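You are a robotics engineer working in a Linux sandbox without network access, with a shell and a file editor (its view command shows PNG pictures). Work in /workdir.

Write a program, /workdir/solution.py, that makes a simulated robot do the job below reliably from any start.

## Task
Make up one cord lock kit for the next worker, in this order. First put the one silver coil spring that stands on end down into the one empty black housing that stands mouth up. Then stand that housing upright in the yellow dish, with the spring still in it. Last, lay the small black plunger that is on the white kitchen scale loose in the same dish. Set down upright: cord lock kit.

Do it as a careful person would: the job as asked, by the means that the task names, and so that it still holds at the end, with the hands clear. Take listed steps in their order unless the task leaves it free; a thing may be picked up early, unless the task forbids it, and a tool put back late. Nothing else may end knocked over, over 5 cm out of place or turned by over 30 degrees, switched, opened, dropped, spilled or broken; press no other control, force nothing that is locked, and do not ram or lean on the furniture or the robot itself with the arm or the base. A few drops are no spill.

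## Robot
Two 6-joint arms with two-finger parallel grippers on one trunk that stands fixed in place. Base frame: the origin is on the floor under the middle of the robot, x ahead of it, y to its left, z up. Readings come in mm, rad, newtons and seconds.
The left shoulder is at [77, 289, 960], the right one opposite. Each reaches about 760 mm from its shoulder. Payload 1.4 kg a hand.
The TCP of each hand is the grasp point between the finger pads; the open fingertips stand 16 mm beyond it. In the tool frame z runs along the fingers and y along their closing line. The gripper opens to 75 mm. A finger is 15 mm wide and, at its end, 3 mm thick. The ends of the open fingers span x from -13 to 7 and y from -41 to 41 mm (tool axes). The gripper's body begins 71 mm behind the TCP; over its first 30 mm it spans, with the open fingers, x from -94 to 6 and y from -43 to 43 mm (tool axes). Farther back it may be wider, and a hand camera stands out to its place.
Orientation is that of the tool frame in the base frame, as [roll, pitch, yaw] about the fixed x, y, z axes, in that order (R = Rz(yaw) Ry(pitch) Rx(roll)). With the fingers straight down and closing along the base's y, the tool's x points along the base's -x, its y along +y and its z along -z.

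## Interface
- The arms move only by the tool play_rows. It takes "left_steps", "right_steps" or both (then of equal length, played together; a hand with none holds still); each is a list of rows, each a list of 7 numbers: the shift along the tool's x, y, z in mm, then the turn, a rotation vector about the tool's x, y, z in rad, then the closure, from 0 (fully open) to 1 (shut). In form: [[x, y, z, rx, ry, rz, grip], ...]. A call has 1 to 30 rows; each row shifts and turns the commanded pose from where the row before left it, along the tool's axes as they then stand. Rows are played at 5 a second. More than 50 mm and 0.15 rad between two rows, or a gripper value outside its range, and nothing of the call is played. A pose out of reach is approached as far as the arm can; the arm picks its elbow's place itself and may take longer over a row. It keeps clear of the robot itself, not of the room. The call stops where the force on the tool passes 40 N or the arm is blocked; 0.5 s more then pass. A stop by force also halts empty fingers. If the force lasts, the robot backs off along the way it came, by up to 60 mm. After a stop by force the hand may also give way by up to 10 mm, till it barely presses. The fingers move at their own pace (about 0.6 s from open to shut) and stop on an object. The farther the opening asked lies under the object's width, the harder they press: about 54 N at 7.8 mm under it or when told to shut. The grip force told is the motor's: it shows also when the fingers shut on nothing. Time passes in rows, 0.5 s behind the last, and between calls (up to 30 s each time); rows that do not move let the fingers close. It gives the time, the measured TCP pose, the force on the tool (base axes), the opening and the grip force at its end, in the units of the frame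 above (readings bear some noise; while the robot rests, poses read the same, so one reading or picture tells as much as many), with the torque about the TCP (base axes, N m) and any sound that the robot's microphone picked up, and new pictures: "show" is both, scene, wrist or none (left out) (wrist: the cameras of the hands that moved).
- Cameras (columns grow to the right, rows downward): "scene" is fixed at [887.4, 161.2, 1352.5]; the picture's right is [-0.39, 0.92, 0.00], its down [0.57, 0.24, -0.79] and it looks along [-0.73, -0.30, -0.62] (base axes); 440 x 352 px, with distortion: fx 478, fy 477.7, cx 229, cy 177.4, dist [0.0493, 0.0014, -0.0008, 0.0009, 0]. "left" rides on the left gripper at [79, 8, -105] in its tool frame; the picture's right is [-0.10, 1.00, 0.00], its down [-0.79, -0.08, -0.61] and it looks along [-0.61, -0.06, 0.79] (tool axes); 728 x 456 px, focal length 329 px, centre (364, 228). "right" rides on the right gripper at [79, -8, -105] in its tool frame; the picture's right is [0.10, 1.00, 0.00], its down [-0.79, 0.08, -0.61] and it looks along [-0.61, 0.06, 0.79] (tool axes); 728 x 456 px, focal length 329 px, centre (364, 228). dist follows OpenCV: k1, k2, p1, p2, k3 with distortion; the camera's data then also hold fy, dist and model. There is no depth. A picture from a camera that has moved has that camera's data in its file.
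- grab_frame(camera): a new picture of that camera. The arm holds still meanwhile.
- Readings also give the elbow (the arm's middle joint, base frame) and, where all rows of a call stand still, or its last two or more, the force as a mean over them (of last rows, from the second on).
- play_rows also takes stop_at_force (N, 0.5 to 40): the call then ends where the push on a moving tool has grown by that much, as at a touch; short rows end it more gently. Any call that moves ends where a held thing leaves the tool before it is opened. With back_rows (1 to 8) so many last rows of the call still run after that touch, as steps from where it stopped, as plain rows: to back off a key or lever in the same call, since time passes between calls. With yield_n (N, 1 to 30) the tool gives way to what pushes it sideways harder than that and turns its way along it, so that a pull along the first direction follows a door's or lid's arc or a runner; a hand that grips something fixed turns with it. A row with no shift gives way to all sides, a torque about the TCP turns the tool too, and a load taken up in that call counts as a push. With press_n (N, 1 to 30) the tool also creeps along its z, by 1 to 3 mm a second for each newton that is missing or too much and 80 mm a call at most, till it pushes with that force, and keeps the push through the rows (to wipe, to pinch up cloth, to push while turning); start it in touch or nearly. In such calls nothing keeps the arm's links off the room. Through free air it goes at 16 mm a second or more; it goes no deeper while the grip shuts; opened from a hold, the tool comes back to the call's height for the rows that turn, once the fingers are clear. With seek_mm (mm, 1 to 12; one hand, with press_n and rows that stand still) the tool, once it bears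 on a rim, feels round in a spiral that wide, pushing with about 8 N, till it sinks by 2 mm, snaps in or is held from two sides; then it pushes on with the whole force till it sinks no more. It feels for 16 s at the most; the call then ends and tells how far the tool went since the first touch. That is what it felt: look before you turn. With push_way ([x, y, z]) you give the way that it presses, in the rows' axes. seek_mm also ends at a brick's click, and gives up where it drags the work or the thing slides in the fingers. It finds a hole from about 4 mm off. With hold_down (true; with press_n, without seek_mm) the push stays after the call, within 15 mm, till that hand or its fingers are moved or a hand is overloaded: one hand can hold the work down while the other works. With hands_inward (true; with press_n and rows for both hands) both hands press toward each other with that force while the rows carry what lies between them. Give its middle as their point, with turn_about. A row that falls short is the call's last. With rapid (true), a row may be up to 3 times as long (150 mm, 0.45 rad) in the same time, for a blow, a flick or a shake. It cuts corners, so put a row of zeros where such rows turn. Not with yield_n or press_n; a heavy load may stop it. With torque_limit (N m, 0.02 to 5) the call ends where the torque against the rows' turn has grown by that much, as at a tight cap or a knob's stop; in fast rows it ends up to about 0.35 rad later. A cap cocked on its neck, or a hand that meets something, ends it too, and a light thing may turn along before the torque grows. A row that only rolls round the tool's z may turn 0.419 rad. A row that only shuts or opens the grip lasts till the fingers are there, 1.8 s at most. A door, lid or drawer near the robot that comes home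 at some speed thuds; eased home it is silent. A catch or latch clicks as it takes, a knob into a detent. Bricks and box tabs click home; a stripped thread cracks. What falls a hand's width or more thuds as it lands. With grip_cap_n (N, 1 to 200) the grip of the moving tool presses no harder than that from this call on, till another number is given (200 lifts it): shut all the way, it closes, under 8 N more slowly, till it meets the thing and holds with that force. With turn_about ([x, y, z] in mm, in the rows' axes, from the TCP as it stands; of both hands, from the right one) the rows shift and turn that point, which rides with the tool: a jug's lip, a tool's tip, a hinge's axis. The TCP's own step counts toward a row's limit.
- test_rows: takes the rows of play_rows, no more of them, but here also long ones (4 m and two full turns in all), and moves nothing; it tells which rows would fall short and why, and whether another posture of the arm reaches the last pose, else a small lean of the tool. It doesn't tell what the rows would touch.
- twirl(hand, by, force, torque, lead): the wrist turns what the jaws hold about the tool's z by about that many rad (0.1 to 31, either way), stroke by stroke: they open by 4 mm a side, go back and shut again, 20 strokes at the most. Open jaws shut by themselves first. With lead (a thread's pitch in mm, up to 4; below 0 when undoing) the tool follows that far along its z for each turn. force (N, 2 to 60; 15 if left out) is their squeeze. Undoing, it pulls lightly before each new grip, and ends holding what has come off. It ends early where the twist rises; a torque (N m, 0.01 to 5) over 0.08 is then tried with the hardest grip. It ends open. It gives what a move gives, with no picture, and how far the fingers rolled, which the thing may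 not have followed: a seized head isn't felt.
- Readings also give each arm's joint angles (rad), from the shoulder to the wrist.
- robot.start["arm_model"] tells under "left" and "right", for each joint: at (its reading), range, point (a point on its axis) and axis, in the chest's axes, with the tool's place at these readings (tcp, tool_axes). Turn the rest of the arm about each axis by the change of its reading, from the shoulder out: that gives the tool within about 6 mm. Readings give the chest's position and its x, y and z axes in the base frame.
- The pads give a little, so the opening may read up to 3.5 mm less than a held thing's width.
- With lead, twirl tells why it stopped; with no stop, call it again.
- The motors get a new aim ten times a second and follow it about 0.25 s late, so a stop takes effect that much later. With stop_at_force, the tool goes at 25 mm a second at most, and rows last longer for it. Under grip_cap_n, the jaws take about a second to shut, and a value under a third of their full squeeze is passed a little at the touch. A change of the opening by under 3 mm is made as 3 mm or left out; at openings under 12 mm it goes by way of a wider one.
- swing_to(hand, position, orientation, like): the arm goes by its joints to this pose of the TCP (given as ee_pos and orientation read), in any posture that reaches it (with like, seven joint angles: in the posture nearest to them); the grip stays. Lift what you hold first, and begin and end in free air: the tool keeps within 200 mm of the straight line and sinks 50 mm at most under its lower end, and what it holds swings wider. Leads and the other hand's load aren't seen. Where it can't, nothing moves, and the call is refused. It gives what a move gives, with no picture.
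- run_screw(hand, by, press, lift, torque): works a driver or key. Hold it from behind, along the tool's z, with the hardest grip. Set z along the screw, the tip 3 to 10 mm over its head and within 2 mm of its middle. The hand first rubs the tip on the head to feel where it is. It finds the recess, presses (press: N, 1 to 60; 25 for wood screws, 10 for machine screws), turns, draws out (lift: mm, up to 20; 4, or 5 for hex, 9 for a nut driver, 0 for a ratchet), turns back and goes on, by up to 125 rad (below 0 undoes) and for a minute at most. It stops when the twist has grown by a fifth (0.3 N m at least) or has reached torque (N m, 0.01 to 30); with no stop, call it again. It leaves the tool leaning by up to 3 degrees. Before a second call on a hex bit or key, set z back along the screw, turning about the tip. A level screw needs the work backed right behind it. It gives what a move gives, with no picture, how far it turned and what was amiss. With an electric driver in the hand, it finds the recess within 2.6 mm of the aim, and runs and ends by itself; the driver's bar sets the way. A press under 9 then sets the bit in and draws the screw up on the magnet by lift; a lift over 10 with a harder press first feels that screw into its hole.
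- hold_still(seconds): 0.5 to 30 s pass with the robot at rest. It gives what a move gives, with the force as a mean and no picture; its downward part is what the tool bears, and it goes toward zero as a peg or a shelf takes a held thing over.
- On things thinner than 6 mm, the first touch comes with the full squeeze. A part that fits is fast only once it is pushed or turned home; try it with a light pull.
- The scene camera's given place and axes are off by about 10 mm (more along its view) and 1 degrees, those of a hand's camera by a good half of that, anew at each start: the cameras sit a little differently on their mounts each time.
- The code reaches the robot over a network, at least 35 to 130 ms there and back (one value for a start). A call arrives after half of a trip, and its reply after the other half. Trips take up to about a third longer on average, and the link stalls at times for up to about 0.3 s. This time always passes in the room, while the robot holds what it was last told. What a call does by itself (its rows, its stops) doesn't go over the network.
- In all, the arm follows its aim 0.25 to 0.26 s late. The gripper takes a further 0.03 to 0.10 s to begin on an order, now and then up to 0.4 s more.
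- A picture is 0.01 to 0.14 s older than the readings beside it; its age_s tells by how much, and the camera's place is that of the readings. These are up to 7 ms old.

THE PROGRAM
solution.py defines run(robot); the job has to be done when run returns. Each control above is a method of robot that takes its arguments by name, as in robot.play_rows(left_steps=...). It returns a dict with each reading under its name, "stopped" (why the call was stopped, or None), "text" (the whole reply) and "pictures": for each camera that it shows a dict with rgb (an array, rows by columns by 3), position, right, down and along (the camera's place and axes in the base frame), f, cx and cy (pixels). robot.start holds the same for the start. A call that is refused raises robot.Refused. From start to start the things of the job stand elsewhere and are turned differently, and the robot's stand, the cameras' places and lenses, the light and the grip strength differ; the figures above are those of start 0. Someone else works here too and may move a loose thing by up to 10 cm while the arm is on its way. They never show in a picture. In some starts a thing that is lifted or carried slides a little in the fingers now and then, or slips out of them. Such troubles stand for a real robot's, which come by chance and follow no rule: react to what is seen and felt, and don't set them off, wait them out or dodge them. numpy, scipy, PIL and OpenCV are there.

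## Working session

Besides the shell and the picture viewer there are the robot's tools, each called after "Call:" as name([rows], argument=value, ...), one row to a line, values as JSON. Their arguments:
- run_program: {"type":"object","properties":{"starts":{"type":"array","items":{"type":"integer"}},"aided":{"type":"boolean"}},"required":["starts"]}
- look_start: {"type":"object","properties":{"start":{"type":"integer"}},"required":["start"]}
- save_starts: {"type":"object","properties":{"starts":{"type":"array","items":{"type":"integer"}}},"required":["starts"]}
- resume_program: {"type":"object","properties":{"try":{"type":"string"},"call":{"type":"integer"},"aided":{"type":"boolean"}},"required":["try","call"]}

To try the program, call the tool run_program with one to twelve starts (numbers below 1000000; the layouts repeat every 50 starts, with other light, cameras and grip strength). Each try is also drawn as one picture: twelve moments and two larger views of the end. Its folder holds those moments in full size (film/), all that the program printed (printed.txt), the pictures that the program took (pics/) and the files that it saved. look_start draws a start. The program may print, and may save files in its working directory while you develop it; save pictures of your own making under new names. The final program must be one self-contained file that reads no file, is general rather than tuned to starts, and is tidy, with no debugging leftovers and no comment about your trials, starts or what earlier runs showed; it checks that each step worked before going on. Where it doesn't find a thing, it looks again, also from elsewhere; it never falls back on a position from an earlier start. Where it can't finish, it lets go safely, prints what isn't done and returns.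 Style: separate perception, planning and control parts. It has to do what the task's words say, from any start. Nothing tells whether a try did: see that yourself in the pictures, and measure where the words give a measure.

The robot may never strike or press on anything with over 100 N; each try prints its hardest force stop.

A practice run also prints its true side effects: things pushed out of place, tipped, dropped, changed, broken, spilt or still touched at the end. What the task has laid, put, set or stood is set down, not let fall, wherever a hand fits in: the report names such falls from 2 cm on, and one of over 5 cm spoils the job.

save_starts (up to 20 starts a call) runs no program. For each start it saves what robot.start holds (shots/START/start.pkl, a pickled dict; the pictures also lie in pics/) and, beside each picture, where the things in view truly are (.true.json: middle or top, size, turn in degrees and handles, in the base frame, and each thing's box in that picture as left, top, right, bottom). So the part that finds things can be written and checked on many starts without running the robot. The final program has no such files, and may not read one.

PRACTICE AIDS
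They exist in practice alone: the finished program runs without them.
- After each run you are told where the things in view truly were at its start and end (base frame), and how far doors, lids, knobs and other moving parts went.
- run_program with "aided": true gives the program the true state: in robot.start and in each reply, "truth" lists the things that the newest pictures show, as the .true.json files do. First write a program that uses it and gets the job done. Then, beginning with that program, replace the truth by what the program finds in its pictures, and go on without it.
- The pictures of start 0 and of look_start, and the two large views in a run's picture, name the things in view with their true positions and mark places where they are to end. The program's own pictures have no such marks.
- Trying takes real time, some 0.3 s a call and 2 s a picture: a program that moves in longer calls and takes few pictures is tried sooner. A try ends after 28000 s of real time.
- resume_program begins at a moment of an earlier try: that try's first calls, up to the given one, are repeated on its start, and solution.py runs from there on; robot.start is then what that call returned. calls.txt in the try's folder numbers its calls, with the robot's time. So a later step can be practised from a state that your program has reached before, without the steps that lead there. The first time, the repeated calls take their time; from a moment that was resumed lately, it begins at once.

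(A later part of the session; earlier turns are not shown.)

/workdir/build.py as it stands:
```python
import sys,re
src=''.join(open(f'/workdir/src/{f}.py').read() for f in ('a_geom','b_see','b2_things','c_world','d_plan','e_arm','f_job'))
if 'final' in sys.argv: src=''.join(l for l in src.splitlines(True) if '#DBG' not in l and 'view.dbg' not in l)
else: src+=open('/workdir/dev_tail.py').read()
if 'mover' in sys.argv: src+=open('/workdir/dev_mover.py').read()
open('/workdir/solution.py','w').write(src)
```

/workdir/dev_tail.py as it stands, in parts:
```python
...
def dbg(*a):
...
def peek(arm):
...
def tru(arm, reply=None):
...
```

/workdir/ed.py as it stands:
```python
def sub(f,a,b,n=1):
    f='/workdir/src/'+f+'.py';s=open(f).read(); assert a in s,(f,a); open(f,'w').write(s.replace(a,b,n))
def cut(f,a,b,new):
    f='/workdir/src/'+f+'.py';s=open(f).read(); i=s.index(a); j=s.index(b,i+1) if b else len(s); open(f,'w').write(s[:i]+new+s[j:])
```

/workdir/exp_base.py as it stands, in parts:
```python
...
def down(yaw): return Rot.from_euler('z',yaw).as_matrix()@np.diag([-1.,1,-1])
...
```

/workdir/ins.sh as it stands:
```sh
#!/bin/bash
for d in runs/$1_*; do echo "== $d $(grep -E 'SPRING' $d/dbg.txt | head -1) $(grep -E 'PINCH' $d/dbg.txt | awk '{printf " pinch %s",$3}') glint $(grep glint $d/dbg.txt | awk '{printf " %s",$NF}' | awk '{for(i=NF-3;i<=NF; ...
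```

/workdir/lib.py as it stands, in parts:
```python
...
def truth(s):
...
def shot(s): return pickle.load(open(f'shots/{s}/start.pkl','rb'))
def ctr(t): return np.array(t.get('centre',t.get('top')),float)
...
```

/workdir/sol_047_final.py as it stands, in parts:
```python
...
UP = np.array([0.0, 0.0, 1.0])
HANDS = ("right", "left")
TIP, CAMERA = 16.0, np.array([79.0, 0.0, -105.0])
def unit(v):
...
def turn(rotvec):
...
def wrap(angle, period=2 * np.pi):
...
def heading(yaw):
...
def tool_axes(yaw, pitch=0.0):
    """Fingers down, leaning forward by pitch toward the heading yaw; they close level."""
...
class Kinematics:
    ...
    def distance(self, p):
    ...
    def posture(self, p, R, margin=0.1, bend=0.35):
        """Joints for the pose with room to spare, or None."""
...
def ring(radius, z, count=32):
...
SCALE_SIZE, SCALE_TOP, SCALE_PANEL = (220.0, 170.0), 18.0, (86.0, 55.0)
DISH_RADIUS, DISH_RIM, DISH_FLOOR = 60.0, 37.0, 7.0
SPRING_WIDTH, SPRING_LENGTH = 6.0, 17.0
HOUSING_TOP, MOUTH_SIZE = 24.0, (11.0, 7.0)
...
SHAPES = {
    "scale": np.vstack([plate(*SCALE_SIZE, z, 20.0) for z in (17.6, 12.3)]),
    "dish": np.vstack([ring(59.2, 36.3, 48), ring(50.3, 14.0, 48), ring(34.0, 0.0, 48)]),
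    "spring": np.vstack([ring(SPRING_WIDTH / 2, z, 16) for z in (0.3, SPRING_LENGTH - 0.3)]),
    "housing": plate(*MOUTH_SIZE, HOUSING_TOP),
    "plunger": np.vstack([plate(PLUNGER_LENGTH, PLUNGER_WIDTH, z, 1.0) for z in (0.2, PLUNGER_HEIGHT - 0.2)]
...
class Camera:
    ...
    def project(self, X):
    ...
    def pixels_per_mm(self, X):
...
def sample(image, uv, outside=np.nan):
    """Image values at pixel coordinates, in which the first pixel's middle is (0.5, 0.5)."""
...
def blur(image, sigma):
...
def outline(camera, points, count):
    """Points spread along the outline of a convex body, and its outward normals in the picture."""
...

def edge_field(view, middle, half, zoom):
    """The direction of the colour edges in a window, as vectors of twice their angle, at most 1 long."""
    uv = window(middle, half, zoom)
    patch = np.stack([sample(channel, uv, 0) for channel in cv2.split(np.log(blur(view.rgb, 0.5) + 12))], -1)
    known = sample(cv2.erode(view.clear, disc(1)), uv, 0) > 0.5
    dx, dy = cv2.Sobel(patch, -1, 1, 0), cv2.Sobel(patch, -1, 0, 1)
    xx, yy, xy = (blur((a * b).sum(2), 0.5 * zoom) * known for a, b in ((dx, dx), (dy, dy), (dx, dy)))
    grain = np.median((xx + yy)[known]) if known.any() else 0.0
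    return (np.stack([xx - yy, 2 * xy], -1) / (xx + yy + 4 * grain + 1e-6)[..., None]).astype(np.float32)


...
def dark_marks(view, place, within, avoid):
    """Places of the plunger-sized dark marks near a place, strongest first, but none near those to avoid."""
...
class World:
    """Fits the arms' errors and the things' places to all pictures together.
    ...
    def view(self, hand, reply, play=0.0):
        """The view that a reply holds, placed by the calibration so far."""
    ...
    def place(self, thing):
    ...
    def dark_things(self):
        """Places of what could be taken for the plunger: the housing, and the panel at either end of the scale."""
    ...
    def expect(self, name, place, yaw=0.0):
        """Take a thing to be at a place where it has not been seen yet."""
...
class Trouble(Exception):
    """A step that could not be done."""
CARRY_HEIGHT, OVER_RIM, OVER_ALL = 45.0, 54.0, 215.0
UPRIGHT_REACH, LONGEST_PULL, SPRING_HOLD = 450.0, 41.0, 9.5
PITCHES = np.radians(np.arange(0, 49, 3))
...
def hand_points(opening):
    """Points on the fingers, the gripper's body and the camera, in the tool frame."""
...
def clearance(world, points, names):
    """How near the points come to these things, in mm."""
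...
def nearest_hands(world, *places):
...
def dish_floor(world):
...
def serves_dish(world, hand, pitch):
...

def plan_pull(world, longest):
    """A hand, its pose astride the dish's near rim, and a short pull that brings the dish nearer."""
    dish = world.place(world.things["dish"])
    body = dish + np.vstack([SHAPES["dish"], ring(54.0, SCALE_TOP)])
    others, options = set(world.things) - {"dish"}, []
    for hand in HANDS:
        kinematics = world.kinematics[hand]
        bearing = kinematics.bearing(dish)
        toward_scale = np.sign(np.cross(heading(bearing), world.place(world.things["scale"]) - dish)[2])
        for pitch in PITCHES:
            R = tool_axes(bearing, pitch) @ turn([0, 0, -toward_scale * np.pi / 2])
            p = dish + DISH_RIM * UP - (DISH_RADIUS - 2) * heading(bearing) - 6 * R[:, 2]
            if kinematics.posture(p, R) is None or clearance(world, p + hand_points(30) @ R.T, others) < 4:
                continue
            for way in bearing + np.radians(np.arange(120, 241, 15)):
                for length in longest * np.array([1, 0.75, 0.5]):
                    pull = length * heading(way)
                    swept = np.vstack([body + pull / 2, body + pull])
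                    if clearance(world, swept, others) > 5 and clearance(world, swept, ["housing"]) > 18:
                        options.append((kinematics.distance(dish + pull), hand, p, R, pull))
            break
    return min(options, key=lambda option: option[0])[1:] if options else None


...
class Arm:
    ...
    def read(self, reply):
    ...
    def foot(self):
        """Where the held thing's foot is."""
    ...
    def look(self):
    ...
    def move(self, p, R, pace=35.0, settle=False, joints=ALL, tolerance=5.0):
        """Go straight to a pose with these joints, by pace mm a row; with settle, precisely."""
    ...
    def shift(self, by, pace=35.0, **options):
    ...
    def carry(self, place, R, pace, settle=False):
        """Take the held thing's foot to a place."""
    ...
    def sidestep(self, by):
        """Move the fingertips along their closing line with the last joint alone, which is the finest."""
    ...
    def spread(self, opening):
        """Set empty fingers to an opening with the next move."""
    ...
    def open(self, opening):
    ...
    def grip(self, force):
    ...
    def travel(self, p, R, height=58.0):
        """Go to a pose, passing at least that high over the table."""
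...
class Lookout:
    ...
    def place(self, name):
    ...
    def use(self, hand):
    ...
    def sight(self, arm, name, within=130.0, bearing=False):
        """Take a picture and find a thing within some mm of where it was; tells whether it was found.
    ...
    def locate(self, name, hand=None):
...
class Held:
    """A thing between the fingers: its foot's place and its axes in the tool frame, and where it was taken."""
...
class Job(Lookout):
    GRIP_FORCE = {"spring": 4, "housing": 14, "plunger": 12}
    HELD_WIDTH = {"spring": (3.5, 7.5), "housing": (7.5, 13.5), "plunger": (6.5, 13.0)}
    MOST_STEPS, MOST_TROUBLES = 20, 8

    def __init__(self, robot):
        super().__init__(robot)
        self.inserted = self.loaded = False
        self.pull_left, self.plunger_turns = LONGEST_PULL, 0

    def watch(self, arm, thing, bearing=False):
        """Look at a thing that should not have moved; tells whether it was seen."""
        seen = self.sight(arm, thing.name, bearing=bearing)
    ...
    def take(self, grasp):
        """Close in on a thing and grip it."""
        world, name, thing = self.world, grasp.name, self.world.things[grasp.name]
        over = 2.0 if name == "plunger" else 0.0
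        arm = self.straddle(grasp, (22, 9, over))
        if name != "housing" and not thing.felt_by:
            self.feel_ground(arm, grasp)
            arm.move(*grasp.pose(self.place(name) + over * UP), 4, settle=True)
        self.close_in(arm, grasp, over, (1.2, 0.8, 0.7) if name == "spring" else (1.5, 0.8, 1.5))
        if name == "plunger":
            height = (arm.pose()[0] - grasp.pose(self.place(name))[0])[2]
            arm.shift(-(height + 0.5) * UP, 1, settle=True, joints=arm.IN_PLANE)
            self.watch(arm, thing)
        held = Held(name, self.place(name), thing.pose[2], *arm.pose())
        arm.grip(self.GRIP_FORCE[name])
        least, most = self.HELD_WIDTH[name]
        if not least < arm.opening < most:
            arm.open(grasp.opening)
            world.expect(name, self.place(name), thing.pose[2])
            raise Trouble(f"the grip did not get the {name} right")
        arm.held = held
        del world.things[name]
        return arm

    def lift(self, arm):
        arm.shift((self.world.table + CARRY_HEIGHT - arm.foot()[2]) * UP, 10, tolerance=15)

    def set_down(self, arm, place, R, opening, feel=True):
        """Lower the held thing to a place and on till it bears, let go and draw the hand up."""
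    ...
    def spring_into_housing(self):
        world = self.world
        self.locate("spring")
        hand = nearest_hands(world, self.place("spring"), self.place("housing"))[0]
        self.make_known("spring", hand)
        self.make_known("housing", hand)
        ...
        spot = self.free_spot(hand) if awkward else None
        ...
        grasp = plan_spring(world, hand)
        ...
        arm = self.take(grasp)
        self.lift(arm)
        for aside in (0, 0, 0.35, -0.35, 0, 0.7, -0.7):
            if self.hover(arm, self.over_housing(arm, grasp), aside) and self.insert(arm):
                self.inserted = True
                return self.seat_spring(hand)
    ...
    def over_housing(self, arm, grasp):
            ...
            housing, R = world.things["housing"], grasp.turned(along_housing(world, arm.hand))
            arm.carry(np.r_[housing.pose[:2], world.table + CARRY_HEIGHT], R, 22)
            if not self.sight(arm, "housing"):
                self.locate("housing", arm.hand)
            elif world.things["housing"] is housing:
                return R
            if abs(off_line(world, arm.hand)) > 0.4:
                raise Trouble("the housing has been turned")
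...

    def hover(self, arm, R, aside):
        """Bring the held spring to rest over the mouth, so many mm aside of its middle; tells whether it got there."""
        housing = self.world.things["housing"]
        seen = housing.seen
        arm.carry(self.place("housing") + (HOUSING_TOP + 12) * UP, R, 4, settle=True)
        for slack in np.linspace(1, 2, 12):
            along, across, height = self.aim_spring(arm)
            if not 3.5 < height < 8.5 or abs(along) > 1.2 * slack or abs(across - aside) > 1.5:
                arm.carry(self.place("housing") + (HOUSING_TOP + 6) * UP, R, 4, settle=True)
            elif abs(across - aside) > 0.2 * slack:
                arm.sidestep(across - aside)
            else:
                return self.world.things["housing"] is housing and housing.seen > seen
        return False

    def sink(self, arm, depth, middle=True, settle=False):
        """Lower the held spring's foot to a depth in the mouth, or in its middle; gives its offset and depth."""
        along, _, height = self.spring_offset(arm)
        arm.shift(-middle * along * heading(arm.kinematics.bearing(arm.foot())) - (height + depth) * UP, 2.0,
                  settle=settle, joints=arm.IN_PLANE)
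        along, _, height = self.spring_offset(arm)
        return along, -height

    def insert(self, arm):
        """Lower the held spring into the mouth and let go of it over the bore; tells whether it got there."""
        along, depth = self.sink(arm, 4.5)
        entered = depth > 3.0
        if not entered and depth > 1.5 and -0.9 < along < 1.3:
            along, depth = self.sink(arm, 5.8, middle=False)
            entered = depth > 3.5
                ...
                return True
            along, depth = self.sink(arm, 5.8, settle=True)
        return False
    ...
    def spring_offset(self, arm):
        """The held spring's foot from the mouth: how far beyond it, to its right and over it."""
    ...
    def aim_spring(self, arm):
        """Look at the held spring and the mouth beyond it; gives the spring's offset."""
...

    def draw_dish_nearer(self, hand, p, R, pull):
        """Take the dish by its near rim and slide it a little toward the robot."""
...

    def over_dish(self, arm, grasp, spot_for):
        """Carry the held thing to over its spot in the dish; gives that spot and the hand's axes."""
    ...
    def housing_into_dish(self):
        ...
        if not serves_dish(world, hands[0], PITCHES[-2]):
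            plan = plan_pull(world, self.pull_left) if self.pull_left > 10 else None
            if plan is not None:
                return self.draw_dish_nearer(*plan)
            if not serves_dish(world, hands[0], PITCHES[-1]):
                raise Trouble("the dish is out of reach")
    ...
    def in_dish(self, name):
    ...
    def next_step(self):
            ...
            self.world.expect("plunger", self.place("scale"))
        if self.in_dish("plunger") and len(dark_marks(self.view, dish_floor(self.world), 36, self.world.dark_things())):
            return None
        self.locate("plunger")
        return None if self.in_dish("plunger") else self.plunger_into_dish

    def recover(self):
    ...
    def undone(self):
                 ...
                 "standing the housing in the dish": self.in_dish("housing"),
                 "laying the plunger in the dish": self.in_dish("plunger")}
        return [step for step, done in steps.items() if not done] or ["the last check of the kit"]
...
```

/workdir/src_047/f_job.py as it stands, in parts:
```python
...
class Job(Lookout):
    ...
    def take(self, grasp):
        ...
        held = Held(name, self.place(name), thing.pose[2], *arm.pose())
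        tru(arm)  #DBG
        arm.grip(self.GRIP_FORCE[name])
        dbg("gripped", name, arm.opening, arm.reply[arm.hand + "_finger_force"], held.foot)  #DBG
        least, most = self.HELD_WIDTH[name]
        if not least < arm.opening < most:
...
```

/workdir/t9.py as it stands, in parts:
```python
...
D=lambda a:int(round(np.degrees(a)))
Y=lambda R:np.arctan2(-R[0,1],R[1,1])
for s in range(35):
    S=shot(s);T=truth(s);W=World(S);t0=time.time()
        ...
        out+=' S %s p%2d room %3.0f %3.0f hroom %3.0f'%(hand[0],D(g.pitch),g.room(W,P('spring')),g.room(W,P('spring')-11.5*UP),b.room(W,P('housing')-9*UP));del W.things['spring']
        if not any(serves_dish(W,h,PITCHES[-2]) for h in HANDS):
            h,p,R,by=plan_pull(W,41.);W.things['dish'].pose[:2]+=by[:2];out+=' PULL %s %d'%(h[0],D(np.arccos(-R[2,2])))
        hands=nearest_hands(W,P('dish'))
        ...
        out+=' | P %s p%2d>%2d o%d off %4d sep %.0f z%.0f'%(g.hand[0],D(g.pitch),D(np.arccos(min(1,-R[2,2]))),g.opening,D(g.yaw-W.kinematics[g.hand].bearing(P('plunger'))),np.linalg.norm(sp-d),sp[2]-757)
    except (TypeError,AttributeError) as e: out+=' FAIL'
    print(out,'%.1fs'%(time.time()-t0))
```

```bash
cd /workdir && cat > e17.py <<'E'
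from ed import *
sub('b2_things','def edge_field(','''def find_held_foot(view, foot, axes):
    """Where in the tool frame a held spring's foot is, by its end against a plain ground; else where it was."""
    camera, steps = view.tool_camera, np.arange(-12, 12.1, 0.25)
    points, normals = outline(camera, foot + SHAPES["spring"] @ axes.T, 80)
    way = unit(camera.project(foot) - camera.project(foot + axes[:, 2]))
    lines = camera.project(points[normals @ way > 0.55])[:, None] + steps[:, None] * way
    values = np.log(sample(blur(view.grey, 0.5), lines, 0) + 8)
    values -= np.median(values[:, steps > 7], 1, keepdims=True)
    grain = values[:, steps > 7].std()
    end = steps[np.cumsum((np.abs(values) > max(4 * grain, 0.08)).mean(0) - 0.3).argmax()] - 0.4
    view.dbg = (end, grain)
    return foot + [end / camera.pixels_per_mm(foot), 0, 0] if grain < 0.045 and -10 < end < 6 else foot


def edge_field(''')

sub('f_job','''        held = Held(name, self.place(name), thing.pose[2], *arm.pose())
        tru(arm)  #DBG
        arm.grip(self.GRIP_FORCE[name])
''','''        tru(arm)  #DBG
        arm.grip(self.GRIP_FORCE[name])
        held = Held(name, self.place(name), thing.pose[2], *arm.pose())
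''')
sub('f_job','''        arm.shift((self.world.table + CARRY_HEIGHT - arm.foot()[2]) * UP, 10, tolerance=15)
        peek(arm)  #DBG
''','''        arm.shift((self.world.table + CARRY_HEIGHT - arm.foot()[2]) * UP, 10, tolerance=15)
        if arm.held.name != "spring": peek(arm)  #DBG
''')
sub('f_job','''        self.lift(arm)
        for aside in''','''        self.lift(arm)
        arm.held.foot = find_held_foot(arm.look(), arm.held.foot, arm.held.axes)
        dbg("foot", arm.held.foot); tru(arm)  #DBG
        for aside in''')
sub('f_job','''world.table + CARRY_HEIGHT], R, 22)
            if not self.sight(arm, "housing"):
                self.locate("housing", arm.hand)
            elif world.things["housing"] is housing:
                return R
''','''world.table + CARRY_HEIGHT + 15], R, 22)
            if not self.sight(arm, "housing"):
                self.locate("housing", arm.hand)
            elif world.things["housing"] is housing:
                arm.held.foot = find_held_foot(self.view, arm.held.foot, arm.held.axes)
                dbg("foot", arm.held.foot, self.view.dbg)  #DBG
                return R
''')
cut('f_job','    def hover(','    def insert(','''    def hover(self, arm, R, aside):
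        """Bring the held spring to rest over the mouth, so many mm aside of its middle; tells whether it got there."""
        housing, short = self.world.things["housing"], self.SHORT * unit(R[:, 0] * [1, 1, 0])
        seen = housing.seen
        arm.carry(self.place("housing") + short + (HOUSING_TOP + 12) * UP, R, 6, settle=True)
        for slack in np.linspace(1, 1.8, 12):
            along, across, height = self.aim_spring(arm)
            if not 3.5 < height < 8.5 or abs(along + self.SHORT) > 0.9 * slack or abs(across - aside) > 1.5:
                arm.carry(self.place("housing") + short + (HOUSING_TOP + 6) * UP, R, 4, settle=True)
            elif abs(across - aside) > 0.2 * slack:
                arm.sidestep(across - aside)
            else:
                return self.world.things["housing"] is housing and housing.seen > seen
        return False

    def sink(self, arm, depth, along=None, settle=False):
        """Lower the held spring's foot into the mouth, to so many mm beyond its middle or else straight down.

        Gives how far beyond the middle and how deep it got.
        """
        beyond, _, height = self.spring_offset(arm)
        ahead = 0.0 if along is None else along - beyond
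        arm.shift(ahead * heading(arm.kinematics.bearing(arm.foot())) - (height + depth) * UP, 2.0,
                  settle=settle, joints=arm.IN_PLANE)
        beyond, _, height = self.spring_offset(arm)
        dbg("sink", depth, settle, beyond, -height); peek(arm)  #DBG
        return beyond, -height

''')
sub('f_job','self.sink(arm, 4.5)','self.sink(arm, 4.5, -self.SHORT)')
sub('f_job','''        if not entered and depth > 1.5 and -0.9 < along < 1.3:
            along, depth = self.sink(arm, 5.8, middle=False)''','''        if not entered and depth > 1.5 and -1.2 < along < 1.3:
            along, depth = self.sink(arm, 5.8)''')
sub('f_job','self.sink(arm, 5.8, settle=True)','self.sink(arm, 5.8, 0.0, settle=True)')
sub('f_job','''    MOST_STEPS, MOST_TROUBLES = 20, 8
''','''    SHORT = 0.4  # The spring is aimed that short of the mouth's middle, since a sinking hand drifts outward.
    MOST_STEPS, MOST_TROUBLES = 20, 8
''')

# the dish
sub('f_job','self.pull_left, self.plunger_turns = LONGEST_PULL, 0','self.dish_moved, self.plunger_turns = np.zeros(3), 0')
cut('f_job','    def draw_dish_nearer(','    def over_dish(','''    def slide_dish(self, hand, p, R, way):
        """Take the dish loosely by its near rim and slide it a short way, with what is in it."""
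        dbg("PULL", hand, way, np.degrees(np.arccos(-R[2, 2])))  #DBG
        world, arm, dish = self.world, self.use(hand), self.world.things["dish"]
        rim = p - self.place("dish")
        arm.spread(32)
        arm.travel(p - 45 * R[:, 2], R)
        for back in (30, 0):
            if not self.sight(arm, "dish") or world.things["dish"] is not dish:
                raise Trouble("the dish is no longer where it was")
            arm.move(self.place("dish") + rim - back * R[:, 2], R, 8, settle=True)
        peek(arm)  #DBG
        before, moved = self.place("dish"), self.dish_moved
        self.dish_moved = moved + way
        for name in [*filter(self.in_dish, ("housing", "plunger")), "dish"]:
            world.expect(name, self.place(name) + way, world.things[name].pose[2])
        arm.open(9)
        peek(arm); dbg(arm.opening)  #DBG
        arm.shift(way, 3)
        peek(arm)  #DBG
        arm.open(32)
        arm.shift(-30 * R[:, 2], 8)
        self.locate("dish", hand)
        self.dish_moved = moved + (self.place("dish") - before) * [1, 1, 0]
        tru(arm); dbg("moved", self.dish_moved)  #DBG

    def put_dish_back(self):
        plan = plan_push(self.world, -self.dish_moved)
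        if plan is None:
            raise Trouble("the dish can't be slid back")
        self.slide_dish(*plan)

''')
sub('f_job','''            plan = plan_pull(world, self.pull_left) if self.pull_left > 10 else None
            if plan is not None:
                return self.draw_dish_nearer(*plan)
''','''            plan = plan_pull(world, np.linalg.norm(self.dish_moved))
            if plan is not None:
                return self.slide_dish(*plan)
''')
sub('f_job','''        if self.in_dish("plunger") and len(dark_marks(self.view, dish_floor(self.world), 36, self.world.dark_things())):
            return None
        self.locate("plunger")
        return None if self.in_dish("plunger") else self.plunger_into_dish
''','''        if not self.in_dish("plunger") or not len(dark_marks(self.view, dish_floor(self.world), 36, self.world.dark_things())):
            self.locate("plunger")
        if not self.in_dish("plunger"):
            return self.plunger_into_dish
        return self.put_dish_back if np.linalg.norm(self.dish_moved) > DISH_LEEWAY else None
''')
sub('f_job','''                 "laying the plunger in the dish": self.in_dish("plunger")}''','''                 "laying the plunger in the dish": self.in_dish("plunger"),
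                 "sliding the dish back": np.linalg.norm(self.dish_moved) <= DISH_LEEWAY}''')
sub('d_plan','UPRIGHT_REACH, LONGEST_PULL, SPRING_HOLD = 450.0, 41.0, 9.5','UPRIGHT_REACH, DISH_LEEWAY, SPRING_HOLD = 450.0, 45.0, 9.5')
cut('d_plan','def plan_pull(',None,'''def rim_hold(world, hand, yaw, ahead=0.0):
    """That hand's steepest pose astride the dish's rim, facing yaw, from which it can go so far ahead, or None."""
    dish = world.place(world.things["dish"])
    toward_scale = np.sign(np.cross(heading(yaw), world.place(world.things["scale"]) - dish)[2])
    for pitch in PITCHES:
        R = tool_axes(yaw, pitch) @ turn([0, 0, -toward_scale * np.pi / 2])
        p = dish + DISH_RIM * UP - (DISH_RADIUS - 2) * heading(yaw) - 3 * R[:, 2]
        if (world.kinematics[hand].posture(p + ahead * heading(yaw), R) is not None
                and clearance(world, p + hand_points(30) @ R.T, set(world.things) - {"dish"}) > 4):
            return p, R
    return None


def plan_pull(world, moved):
    """A hand, its pose at the rim and a pull that brings nearer a dish that has been moved so far, or None.

    The first pull stays within the dish's leeway; what goes beyond it has to be undone.
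    """
    longest = DISH_LEEWAY - 4 - moved if moved < 25 else min(2 * DISH_LEEWAY - moved, 35)
    dish = world.place(world.things["dish"])
    body = dish + np.vstack([SHAPES["dish"], ring(54.0, SCALE_TOP)])
    others, options = set(world.things) - {"dish"}, []
    for hand in HANDS:
        bearing = world.kinematics[hand].bearing(dish)
        pose = rim_hold(world, hand, bearing)
        for way in bearing + np.radians(np.arange(120, 241, 15)):
            for pull in np.outer([1, 0.75, 0.5], longest * heading(way)):
                swept = np.vstack([body + pull / 2, body + pull])
                if pose and clearance(world, swept, others) > 5 and clearance(world, swept, ["housing"]) > 18:
                    options.append((world.kinematics[hand].distance(dish + pull), hand, *pose, pull))
    return min(options, key=lambda option: option[0])[1:] if options and longest > 10 else None


def plan_push(world, way):
    """A hand, its pose at the rim and a push that takes the dish most of a way back, or None."""
    dish, length = world.place(world.things["dish"]), np.linalg.norm(way) - DISH_LEEWAY / 2
    for hand in nearest_hands(world, dish):
        bearing = world.kinematics[hand].bearing(dish)
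        for yaw in bearing + wrap(np.arctan2(way[1], way[0]) - bearing) * np.array([1, 0.5]):
            pose = rim_hold(world, hand, yaw, length)
            if pose is not None:
                return hand, *pose, length * heading(yaw)
    return None
''')
E
python e17.py && sed -i 's/for s in range(35)/for s in range(50)/; s/if not any(serves_dish(W,h,PITCHES\[-2\]) for h in HANDS):/mv=np.zeros(3)\n        while not any(serves_dish(W,h,PITCHES[-2]) for h in HANDS):/; s/plan_pull(W,41.);/plan_pull(W,np.linalg.norm(mv));by=by*.9;mv=mv+by;/' t9.py && python - <<'E'
s=open('/workdir/t9.py').read()
s=s.replace("    except (TypeError","        W.expect('plunger',sp,Y(R))\n        if np.linalg.norm(mv)>DISH_LEEWAY: h,p,R,by=plan_push(W,-mv);out+=' PUSH %s %d %s %s'%(h[0],D(np.arccos(-R[2,2])),by,mv)\n    except (TypeError")
open('/workdir/t9.py','w').write(s)
E
python build.py && python t9.py
```

```text
 0 T r p 0 by  46 S r p 0 room  18  12 hroom   0 | H r p 6 off    0 | P r p21>21 o23 off  -48 sep 33 z1 0.4s
 1 T r p 0 by -30 S r p 0 room  64  56 hroom  32 | H r p15 off    0 | P r p30>30 o23 off  -41 sep 31 z1 0.5s
 2 T l p 0 by -66 S l p 0 room 100 100 hroom  63 | H l p33 off    0 | P l p 0>33 o23 off   10 sep 29 z5 1.1s
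 3 T r p 0 by -23 S r p 0 room  44  39 hroom  42 | H r p39 off    0 | P r p 0>39 o23 off  -40 sep 31 z6 1.1s
 4 T r p 0 by -80 S r p 0 room  51  44 hroom  82 | H l p27 off   88 | P l p 0>27 o23 off   22 sep 31 z5 1.3s
 5 MOVE [-32. -32.] T r p 0 by -83 S r p 0 room  65  60 hroom  64 | H l p27 off  -86 | P l p 0>24 o23 off   11 sep 28 z4 0.8s
 6 T r p 0 by  54 S r p 0 room  66  60 hroom  73 | H r p42 off    0 | P r p21>42 o23 off  -52 sep 29 z4 1.4s
 7 T r p 0 by -14 S r p 0 room  47  42 hroom  48 | H l p45 off   88 | P l p 0>45 o23 off   20 sep 29 z7 1.2s
 8 T r p 0 by -46 S r p 0 room  63  55 hroom  81 | H r p39 off    0 | P r p 3>39 o23 off  -41 sep 30 z6 1.0s
 9 T r p 0 by  61 S r p 0 room  35  30 hroom  53 PULL r 33 | H r p45 off    0 PT l p12 by  41 mv39 | P r p33>48 o23 off    0 sep 28 z3 1.6s
10 MOVE [-53. -53.] T r p 6 by -60 S r p 0 room  84  76 hroom  44 | H r p 9 off    0 | P r p39>39 o23 off  -54 sep 31 z1 0.4s
11 MOVE [-101.   27.] T l p21 by  55 S l p 0 room  84  79 hroom  37 | H l p33 off    0 | P l p 0>33 o23 off   17 sep 31 z5 1.2s
12 T r p 0 by  70 S r p 0 room  31  26 hroom  30 | H r p15 off    0 | P r p 0>15 o23 off  -47 sep 33 z3 1.4s
13                S r p 0 room   8   3 hroom  31 | H r p 0 off   -4 | P r p 0> 0 o23 off  -51 sep 30 z1 0.3s
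14 MOVE [-30.   0.] T r p 0 by -27 S r p 0 room  84  78 hroom  81 PULL r 33 | H r p45 off    0 PT l p18 by  40 mv39 | P r p36>48 o23 off    0 sep 28 z3 1.7s
15 T l p 0 by -59 S l p 0 room  32  28 hroom  37 | H l p21 off    0 | P r p27>27 o23 off   59 sep 34 z1 0.6s
16 MOVE [-145.  -39.] T r p42 by -56 S r p 0 room  37  33 hroom  36 PULL r 30 | H r p42 off    0 | P l p15>48 o23 off   20 sep 29 z5 1.6s
17 T r p 0 by -70 S r p 0 room   6   4 hroom   8 PULL l 33 | H l p45 off   77 | P l p 0>48 o23 off   18 sep 34 z7 1.6s
18 T r p 0 by -43 S r p 0 room  61  57 hroom  60 | H r p27 off    0 | P r p21>27 o23 off  -54 sep 32 z2 1.2s
19 MOVE [-43. -12.] T r p 0 by  51 S r p 0 room 100 100 hroom  23 | H r p39 off    0 | P r p30>39 o23 off  -41 sep 31 z2 1.2s
20 T r p 0 by  55 S r p 0 room  41  36 hroom  39 | H r p30 off    0 | P r p30>30 o23 off  -49 sep 29 z1 0.8s
21 T r p 0 by  67 S r p 0 room  29  24 hroom  27 | H r p33 off    0 | P r p 0>33 o23 off  -48 sep 31 z5 1.3s
22 T r p 0 by  58 S r p 0 room  60  56 hroom  63 | H r p42 off    0 | P r p42>42 o23 off  -37 sep 31 z1 1.0s
23 MOVE [-58. -16.] T r p 6 by -10 S r p 0 room  63  52 hroom  43 | H l p15 off  -83 | P l p 0>15 o23 off   21 sep 34 z3 1.6s
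24 T r p 0 by -33 S r p 0 room  47  43 hroom  46 | H r p33 off    0 | P r p24>33 o23 off  -49 sep 28 z2 1.3s
25 T r p 0 by  31 S r p 0 room   7   0 hroom  29 | H r p15 off    0 | P r p 6>15 o23 off  -51 sep 31 z2 1.4s
26 T r p 0 by -15 S r p 0 room  55  49 hroom  68 | H r p15 off    0 | P r p 3>15 o23 off  -51 sep 31 z3 1.1s
27 MOVE [-72. -19.] T r p 9 by -40 S r p 0 room  77  72 hroom  76 | H r p39 off    0 PT l p39 by  35 mv39 | P r p36>42 o23 off    0 sep 33 z2 1.6s
28 T l p 0 by  83 S l p 0 room  61  49 hroom   9 | H l p18 off    0 | P r p42>42 o23 off  -58 sep 38 z1 0.6s
29 T r p 0 by  84 S r p 0 room 100  97 hroom  74 | H r p33 off    0 | P r p 6>33 o23 off  -49 sep 28 z5 1.3s
30 T l p 0 by  67 S l p 0 room  72  67 hroom  30 | H l p27 off    0 | P l p 0>24 o23 off   17 sep 30 z4 1.4s
31 T r p 0 by -76 S r p 0 room  30  25 hroom  30 | H r p45 off    0 | P l p 0>42 o23 off   32 sep 30 z6 0.9s
32 T r p 0 by -25 S r p 0 room  62  50 hroom  11 | H r p 3 off    0 | P r p24>24 o23 off  -43 sep 33 z1 0.3s
33 T r p 0 by -32 S r p 0 room  56  48 hroom  76 | H r p 0 off    0 | P r p21>21 o23 off  -54 sep 33 z1 0.3s
34 T r p 0 by -48 S r p 0 room  48  44 hroom  43 | H r p33 off    0 | P r p 0>30 o23 off  -47 sep 31 z5 1.3s
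35 MOVE [-116.  -31.] T r p24 by -53 S r p 0 room  46  41 hroom  44 | H r p24 off    0 | P r p42>42 o23 off  -44 sep 35 z1 0.7s
36 T r p 0 by -82 S r p 0 room   8   7 hroom  60 | H r p21 off    0 | P r p 0>21 o23 off  -47 sep 30 z4 1.2s
37 T r p 0 by  27 S r p 0 room  46  42 hroom  46 | H r p33 off    0 | P r p27>33 o23 off  -50 sep 29 z2 1.3s
38 T r p 0 by  63 S r p 0 room  74  74 hroom  51 T r p 0 by   0 FAIL 1.0s
39 T r p 0 by  69 S r p 0 room  88  78 hroom  14 | H r p24 off    0 | P r p30>30 o23 off  -41 sep 33 z1 0.6s
40 T r p 0 by  70 S r p 0 room  24  20 hroom  11 | H r p 0 off    0 | P r p 9> 9 o23 off  -49 sep 32 z1 0.3s
41 MOVE [-43. -12.] T r p 3 by  -8 S r p 0 room  71  66 hroom  49 | H l p33 off  -83 | P l p 0>33 o23 off   21 sep 31 z5 1.2s
42 T r p 0 by  67 S r p 0 room  20  16 hroom  20 | H r p24 off    0 | P r p24>24 o23 off  -49 sep 31 z1 0.6s
43 MOVE [-145.  -39.] T r p42 by -56 S r p 0 room  24  18 hroom  50 PULL r 33 | H r p45 off    0 PT l p15 by  41 mv40 | P r p33>48 o23 off    0 sep 28 z3 2.0s
44 T r p 0 by -11 S r p 0 room  63  52 hroom   1 | H r p18 off    0 | P r p 0>18 o23 off  -38 sep 33 z3 1.3s
45 T r p 0 by -27 S r p 0 room  30  29 hroom  19 | H r p 6 off    0 | P r p27>27 o23 off  -50 sep 31 z1 0.4s
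46 T r p 0 by -32 S r p 0 room  45  44 hroom  31 | H r p42 off    0 | P l p 0>27 o23 off   32 sep 33 z5 0.9s
47 T r p 0 by -17 S r p 0 room  43  37 hroom 100 | H l p42 off   87 | P l p 0>33 o23 off   21 sep 28 z5 1.5s
48 MOVE [-87. -23.] T r p12 by  45 S r p 0 room  46  42 hroom  44 FAIL 0.4s
49 T l p 0 by  76 S l p15 room 100 100 hroom  40 | H l p21 off    0 | P l p 0>21 o23 off   13 sep 31 z4 2.0s
```

```bash
cd /workdir && cat > t95.py <<'E'
from lib import *
for s in (48,43,9,14,16,17):
    S=shot(s);T=truth(s);W=World(S)
    sc=T['kitchen scale'];W.expect('scale',ctr(sc),np.radians(sc['yaw']-90));W.expect('dish',ctr(T['yellow dish']))
    d0=W.place(W.things['dish']);h=nearest_hands(W,d0)[0];K=W.kinematics[h];b=K.bearing(d0)
    out=[]
    for p in PITCHES[-4:]:
        for d in range(760,560,-2):
            W.expect('dish',K.shoulder+d*heading(b))
            if serves_dish(W,h,p): out.append((round(np.degrees(p)),d));break
    W.expect('dish',d0);r=rim_hold(W,h,b)
    print(s,K.distance(d0).round(),out,r and np.degrees(np.arccos(-r[1][2,2])))
E
python t95.py; grep -n "38" runs/046_start38/printed.txt | head; python - <<'E'
exec(open('/workdir/lib.py').read())
for k,t in truth(38).items(): print(k,ctr(t),t.get('yaw'))
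E
```

```text
48 768.0 [(39, 646), (42, 664), (45, 680), (48, 694)] None
43 706.0 [(39, 646), (42, 664), (45, 680), (48, 694)] 32.99999999999999
9 716.0 [(39, 646), (42, 664), (45, 680), (48, 694)] 32.99999999999999
14 713.0 [(39, 646), (42, 664), (45, 680), (48, 694)] 32.99999999999999
16 695.0 [(39, 646), (42, 664), (45, 680), (48, 694)] 29.999999999999993
17 707.0 [(39, 646), (42, 664), (45, 680), (48, 694)] 32.99999999999999
coil spring [ 391. -185.  758.] 54.0
housing pocket [ 302. -201.  752.] -41.0
cord lock housing with spring [ 302. -201.  762.] -41.0
yellow dish [609. -56. 757.] 16.0
cord lock plunger [366.  40. 771.] 90.0
kitchen scale [400.  70. 759.] 90.0
kitchen scale tare button [486. 125. 769.] None
bottle cap [600. 220. 940.] 90.0
green drinking bottle [600. 220. 849.] 90.0
yellow parts dish [609. -56. 769.] 16.0
hand brush [ 700. -220.  789.] 180.0
```

```bash
cd /workdir && cat > e18.py <<'E'
from ed import *
cut('d_plan','def rim_hold(','def plan_pull(','''def rim_slant(R):
    """How far the dish's wall slants across fingers that are astride its rim with these axes."""
    return RIM_HOLD * np.tan(max(np.arccos(-R[2, 2]) - DISH_WALL_LEAN, 0))


def rim_hold(world, hand, yaw, ahead=0.0):
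    """That hand's steepest pose astride the dish's rim, facing yaw, from which it can go so far ahead, or None."""
    dish = world.place(world.things["dish"])
    rim = dish + DISH_RIM * UP - (DISH_RADIUS - 2) * heading(yaw)
    toward_scale = np.sign(np.cross(heading(yaw), world.place(world.things["scale"]) - dish)[2])
    for pitch in np.radians(np.arange(3, 61, 3)):
        R = tool_axes(yaw, pitch)
        p, R = rim + R @ [rim_slant(R) / 2, 0, RIM_HOLD - TIP], R @ turn([0, 0, -toward_scale * np.pi / 2])
        if (world.kinematics[hand].posture(p + ahead * heading(yaw), R) is not None
                and clearance(world, p + hand_points(30) @ R.T, set(world.things) - {"dish"}) > 4):
            return p, R
    return None


''')
sub('d_plan','UPRIGHT_REACH, DISH_LEEWAY, SPRING_HOLD = 450.0, 45.0, 9.5','UPRIGHT_REACH, SPRING_HOLD, RIM_HOLD = 450.0, 9.5, 14.0\nDISH_LEEWAY, FARTHEST_PULL = 45.0, 105.0')
sub('d_plan','min(2 * DISH_LEEWAY - moved, 35)','min(FARTHEST_PULL - moved, 55)')
sub('d_plan','np.linalg.norm(way) - DISH_LEEWAY / 2','np.linalg.norm(way) - 0.6 * DISH_LEEWAY')
sub('b_see','DISH_RADIUS, DISH_RIM, DISH_FLOOR = 60.0, 37.0, 7.0','DISH_RADIUS, DISH_RIM, DISH_FLOOR, DISH_WALL_LEAN = 60.0, 37.0, 7.0, 0.38')
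sub('f_job','arm.open(9)','arm.open(6 + rim_slant(R))')
E
python e18.py && python build.py && python t95.py && sed -i 's/for s in range(50)/for s in map(int,sys.argv[1:] or range(50))/' t9.py && python t9.py 9 14 16 17 43 48
```

```text
48 768.0 [(39, 646), (42, 664), (45, 680), (48, 694)] 50.99999999999999
43 706.0 [(39, 646), (42, 664), (45, 680), (48, 694)] 32.99999999999999
9 716.0 [(39, 646), (42, 664), (45, 680), (48, 694)] 32.99999999999999
14 713.0 [(39, 646), (42, 664), (45, 680), (48, 694)] 32.99999999999999
16 695.0 [(39, 646), (42, 664), (45, 680), (48, 694)] 29.999999999999993
17 707.0 [(39, 646), (42, 664), (45, 680), (48, 694)] 32.99999999999999
 9 T r p 0 by  61 S r p 0 room  35  30 hroom  53 PULL r 33 | H r p45 off    0 PT l p12 by  41 mv39 | P r p33>48 o23 off    0 sep 28 z3 1.7s
14 MOVE [-30.   0.] T r p 0 by -27 S r p 0 room  84  78 hroom  81 PULL r 33 | H r p45 off    0 PT l p18 by  40 mv39 | P r p36>48 o23 off    0 sep 28 z3 1.7s
16 MOVE [-145.  -39.] T r p42 by -56 S r p 0 room  37  33 hroom  36 PULL r 30 | H r p42 off    0 | P l p15>48 o23 off   20 sep 29 z5 1.7s
17 T r p 0 by -70 S r p 0 room   6   4 hroom   8 PULL l 33 | H l p45 off   77 | P l p 0>48 o23 off   18 sep 34 z7 1.6s
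43 MOVE [-145.  -39.] T r p42 by -56 S r p 0 room  24  18 hroom  50 PULL r 33 | H r p45 off    0 PT l p15 by  41 mv40 | P r p33>48 o23 off    0 sep 28 z3 2.1s
48 MOVE [-87. -23.] T r p12 by  45 S r p 0 room  46  42 hroom  44 PULL r 51 PULL r 39 PULL r 27 | H r p45 off    0 PT l p27 by  39 mv40 | P r p39>48 o23 off    0 sep 33 z2 PUSH r 42 [71.54 26.07  0.  ] [-96.9  -35.32   0.  ] 2.6s
```

Call:
run_program(starts=[148,98,409,417], aided=true)

```text
start 148: the program ran to its end; ended at 838 s after 392 calls; force stops 0; side effects: none; picture: runs/051_start148/film.png
truly, at the start (base frame, mm): coil spring middle [469.0, -61.0, 758.0], turned -159.0 degrees; housing pocket top [480.0, -19.0, 752.0], turned -7.0 degrees; cord lock housing with spring middle [480.0, -19.0, 762.0], turned -7.0 degrees; yellow dish top [782.0, -37.0, 757.0], turned -177.0 degrees; cord lock plunger middle [585.0, 120.0, 771.0], turned 90.0 degrees; kitchen scale middle [619.0, 150.0, 759.0], turned 90.0 degrees
truly, at the end (base frame, mm): housing pocket top [751.0, -62.0, 759.0], turned 24.0 degrees; cord lock housing with spring middle [751.0, -62.0, 769.0], turned 24.0 degrees; yellow dish top [752.0, -43.0, 757.0], turned -169.0 degrees; cord lock plunger middle [737.0, -38.0, 760.0], turned 113.0 degrees
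truly, parts that move: kitchen scale tare button slides from 0 (shut) to 2 (open) mm: -0 at the start, -0 to -0 on the way, -0 at the end

start 98: the program ran to its end; ended at 827 s after 380 calls; force stops 0; side effects: none; picture: runs/051_start98/film.png
truly, at the start (base frame, mm): coil spring middle [469.0, -61.0, 758.0], turned -159.0 degrees; housing pocket top [480.0, -19.0, 752.0], turned -7.0 degrees; cord lock housing with spring middle [480.0, -19.0, 762.0], turned -7.0 degrees; yellow dish top [782.0, -37.0, 757.0], turned -177.0 degrees; cord lock plunger middle [585.0, 120.0, 771.0], turned 90.0 degrees; kitchen scale middle [619.0, 150.0, 759.0], turned 90.0 degrees; kitchen scale tare button middle [705.0, 205.0, 769.0], slid to -0.0 (shut 0.0, open 2.0)
truly, at the end (base frame, mm): housing pocket top [745.0, -64.0, 759.0], turned 22.0 degrees; cord lock housing with spring middle [745.0, -64.0, 769.0], turned 22.0 degrees; yellow dish top [746.0, -44.0, 757.0], turned -171.0 degrees; cord lock plunger middle [729.0, -37.0, 760.0], turned 113.0 degrees
truly, parts that move: kitchen scale tare button slides from 0 (shut) to 2 (open) mm: -0 at the start, -0 to -0 on the way, -0 at the end

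start 409: the program ran to its end; ended at 656 s after 304 calls; force stops 0; side effects: none; picture: runs/051_start409/film.png
truly, at the start (base frame, mm): coil spring middle [385.0, -95.0, 758.0], turned -89.0 degrees; housing pocket top [455.0, -111.0, 752.0], turned 145.0 degrees; cord lock housing with spring middle [455.0, -111.0, 762.0], turned 145.0 degrees; yellow dish top [725.0, -35.0, 757.0], turned 9.0 degrees; cord lock plunger middle [537.0, 120.0, 771.0], turned 90.0 degrees; kitchen scale middle [571.0, 150.0, 759.0], turned 90.0 degrees
truly, at the end (base frame, mm): housing pocket top [701.0, -60.0, 759.0], turned -157.0 degrees; cord lock housing with spring middle [701.0, -60.0, 769.0], turned -157.0 degrees; yellow dish top [703.0, -42.0, 757.0], turned 11.0 degrees; cord lock plunger middle [685.0, -23.0, 760.0], turned 40.0 degrees; kitchen scale middle [571.0, 150.0, 759.0], turned 90.0 degrees
truly, parts that move: kitchen scale tare button slides from 0 (shut) to 2 (open) mm: -0 at the start, -0 to -0 on the way, -0 at the end

start 417: the program ran to its end; ended at 575 s after 268 calls; force stops 0; side effects: none; picture: runs/051_start417/film.png
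truly, at the start (base frame, mm): coil spring middle [429.0, -93.0, 758.0], turned -10.0 degrees; housing pocket top [431.0, -64.0, 752.0], turned 102.0 degrees; cord lock housing with spring middle [431.0, -64.0, 762.0], turned 102.0 degrees; yellow dish top [727.0, 67.0, 757.0], turned 102.0 degrees; cord lock plunger middle [458.0, 170.0, 771.0], turned 90.0 degrees; kitchen scale middle [492.0, 200.0, 759.0], turned 90.0 degrees; kitchen scale tare button middle [578.0, 255.0, 769.0], slid to -0.0 (shut 0.0, open 2.0)
truly, at the end (base frame, mm): housing pocket top [667.0, 80.0, 759.0], turned -19.0 degrees; cord lock housing with spring middle [667.0, 80.0, 769.0], turned -19.0 degrees; yellow dish top [685.0, 90.0, 757.0], turned 107.0 degrees; cord lock plunger middle [685.0, 108.0, 760.0], turned 51.0 degrees; kitchen scale middle [492.0, 200.0, 759.0], turned 90.0 degrees; kitchen scale tare button middle [578.0, 255.0, 769.0], slid to -0.0 (shut 0.0, open 2.0); bottle cap middle [692.0, 350.0, 940.0], turned 90.0 degrees; green drinking bottle middle [692.0, 350.0, 849.0], turned 90.0 degrees
truly, parts that move: kitchen scale tare button slides from 0 (shut) to 2 (open) mm: -0 at the start, -0 to -0 on the way, -0 at the end
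```

```bash
cd /workdir && ./ins.sh 051; for r in runs/051_*; do echo == $r; cat $r/printed.txt; grep -E "foot|PULL|moved|TROUBLE" $r/dbg.txt | sed -E 's/ +/ /g' | cut -c1-120; done; grep -A40 -E "PULL" runs/051_start417/dbg.txt | grep -E "truth|PULL|moved|see dish" | sed -E 's/ +/ /g' | cut -c1-70 | head -20;  grep -A30 -E "PULL" runs/051_start409/dbg.txt | grep -E "truth|PULL|moved|see dish" | sed -E 's/ +/ /g' | cut -c1-70
```

```text
== runs/051_start148 [93] SPRING right [0.0 0.2]  pinch 0.00 glint  1.68 0.63 0.66 0.65
[142] aim [ 0.1 -0.1 3.8] :: 4.50F:-0.3/4.1
== runs/051_start409 [59] SPRING right [ 0.0 -0.0]  pinch 0.00 glint  1.22 0.78 0.72 0.71
[98] aim [-0.3 -0.2 7.6] :: 4.50F:0.5/2.6 5.80F:-1.0/5.8 5.80T:-0.2/6.0
== runs/051_start417 [61] SPRING right [ 0.0 -0.5]  pinch 0.00 glint  1.38 1.42 3.75 1.72
[102] aim [-0.9 -0.0 6.6] :: 4.50F:-0.4/3.2 5.80T:1.0/2.7 5.80T:-1.3/7.9 5.80T:0.8/5.7
== runs/051_start98 [68] SPRING right [ 0.0 -0.1]  pinch 0.00 glint  1.54 0.68 0.70 0.66
[112] aim [ 0.6 -0.1 6.0] :: 4.50F:0.7/4.9 5.80T:0.5/7.1
== runs/051_start148
[130] foot [ 0.7 0.0 26.9]
[132] foot [ 0.5 0.0 26.9] (-0.4, 0.004884795)
[171] PULL right [-38.8 -13.2 0.0] 45.00
[188] moved [-33.9 -12.7 0.0]
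[196] PULL right [-52.1 -17.6 0.0] 33.00
[213] moved [-32.1 -12.7 0.0]
[221] PULL right [-52.1 -17.7 0.0] 36.00
[238] moved [-76.7 -29.9 0.0]
[368] PULL right [51.5 20.1 0.0] 36.00
[385] moved [-27.0 -9.9 0.0]
== runs/051_start409
[89] foot [-0.2 0.0 24.7]
[91] foot [-0.3 0.0 24.7] (-0.15000000000000002, 0.004898928)
[131] PULL right [-38.3 -14.7 0.0] 36.00
[148] moved [-23.9 -14.1 0.0]
[156] PULL right [-51.5 -19.4 0.0] 30.00
[173] moved [-72.2 -33.3 0.0]
[280] PULL right [47.7 22.0 0.0] 30.00
[297] moved [-25.2 -8.2 0.0]
== runs/051_start417
[93] foot [ 0.9 0.0 25.8]
[95] foot [ 1.0 0.0 25.8] (0.09999999999999998, 0.008011015)
[167] PULL left [-38.8 13.4 0.0] 30.00
[184] moved [-38.8 20.0 0.0]
== runs/051_start98
[102] foot [-1.2 0.0 24.7]
[104] foot [-1.6 0.0 24.7] (-0.9, 0.01744102)
[141] PULL right [-38.7 -13.5 0.0] 45.00
[158] moved [-23.1 -8.1 0.0]
[166] PULL right [-15.6 -5.4 0.0] 36.00
[183] moved [-34.6 -12.8 0.0]
[191] PULL right [-52.0 -18.1 0.0] 33.00
[208] moved [-81.9 -30.3 0.0]
[356] PULL right [56.6 20.9 0.0] 36.00
[373] moved [-26.9 -9.3 0.0]
[167] PULL left [-38.8 13.4 0.0] 30.00
[169] see dish [-5.4 4.8 1.7] 0 0
[171] see dish [-3.6 -1.1 0.2] 0 0
[173] truth D[724.0 70.0 757.0] y101.0 tNone S[435.0 -60.0 761.0] y19.
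[175] truth D[723.0 71.0 759.0] y102.0 tNone S[435.0 -60.0 761.0] y19.
[177] truth D[685.0 90.0 758.0] y107.0 tNone S[435.0 -60.0 761.0] y19.
[182] see dish [-1.7 7.1 2.1] 0 0
[184] see dish [-3.4 0.8 2.3] 0 0
[184] truth D[685.0 90.0 757.0] y107.0 tNone S[435.0 -60.0 761.0] y19.
[184] moved [-38.8 20.0 0.0]
[192] see dish [3.0 1.1 4.4] 0 0
[194] see dish [-9.4 1.5 -0.3] 0 0
[131] PULL right [-38.3 -14.7 0.0] 36.00
[133] see dish [-0.2 4.7 1.9] 0 0
[135] see dish [ 0.4 -2.3 0.2] 0 0
[137] truth D[725.0 -35.0 757.0] y9.0 tNone S[ 458.0 -109.0 761.0] y-9
[139] truth D[731.0 -33.0 757.0] y9.0 tNone S[ 458.0 -109.0 761.0] y-9
[141] truth D[701.0 -47.0 760.0] y8.0 tNone S[ 458.0 -109.0 761.0] y-9
[146] see dish [12.1 0.4 1.8] 0 0
[148] see dish [-0.7 -0.9 -0.2] 0 0
[148] truth D[702.0 -47.0 757.0] y8.0 tNone S[ 458.0 -109.0 761.0] y-9
[148] moved [-23.9 -14.1 0.0]
[154] see dish [-1.5 -0.9 1.0] 0 0
[156] see dish [-0.8 -0.0 -0.2] 0 0
[156] PULL right [-51.5 -19.4 0.0] 30.00
[158] see dish [-0.7 3.9 0.6] 0 0
[160] see dish [ 0.5 -0.4 0.1] 0 0
[162] truth D[702.0 -47.0 757.0] y8.0 tNone S[ 458.0 -109.0 761.0] y-9
[164] truth D[703.0 -47.0 757.0] y8.0 tNone S[ 458.0 -109.0 761.0] y-9
[166] truth D[655.0 -66.0 758.0] y8.0 tNone S[ 458.0 -109.0 761.0] y-9
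[171] see dish [ 1.4 -0.7 1.1] 0 0
[173] see dish [-0.9 -0.6 1.8] 0 0
[173] truth D[655.0 -66.0 757.0] y8.0 tNone S[ 458.0 -109.0 761.0] y-9
[173] moved [-72.2 -33.3 0.0]
[179] see dish [-1.3 -1.8 1.4] 0 0
[181] see dish [-1.6 -0.1 1.8] 0 0
[280] PULL right [47.7 22.0 0.0] 30.00
[282] see dish [-0.3 3.9 2.2] 0 0
[284] see dish [ 0.6 -1.9 0.4] 0 0
[286] truth D[655.0 -66.0 757.0] y8.0 tNone H[652.0 -84.0 769.0] y-159
[288] truth D[655.0 -66.0 757.0] y8.0 tNone H[652.0 -84.0 769.0] y-159
[290] truth D[703.0 -42.0 757.0] y10.0 tNone H[701.0 -60.0 769.0] y-15
[295] see dish [-2.4 2.6 1.7] 0 0
[297] see dish [-1.8 -0.5 0.5] 0 0
[297] truth D[703.0 -42.0 757.0] y11.0 tNone H[701.0 -60.0 769.0] y-15
[297] moved [-25.2 -8.2 0.0]
```

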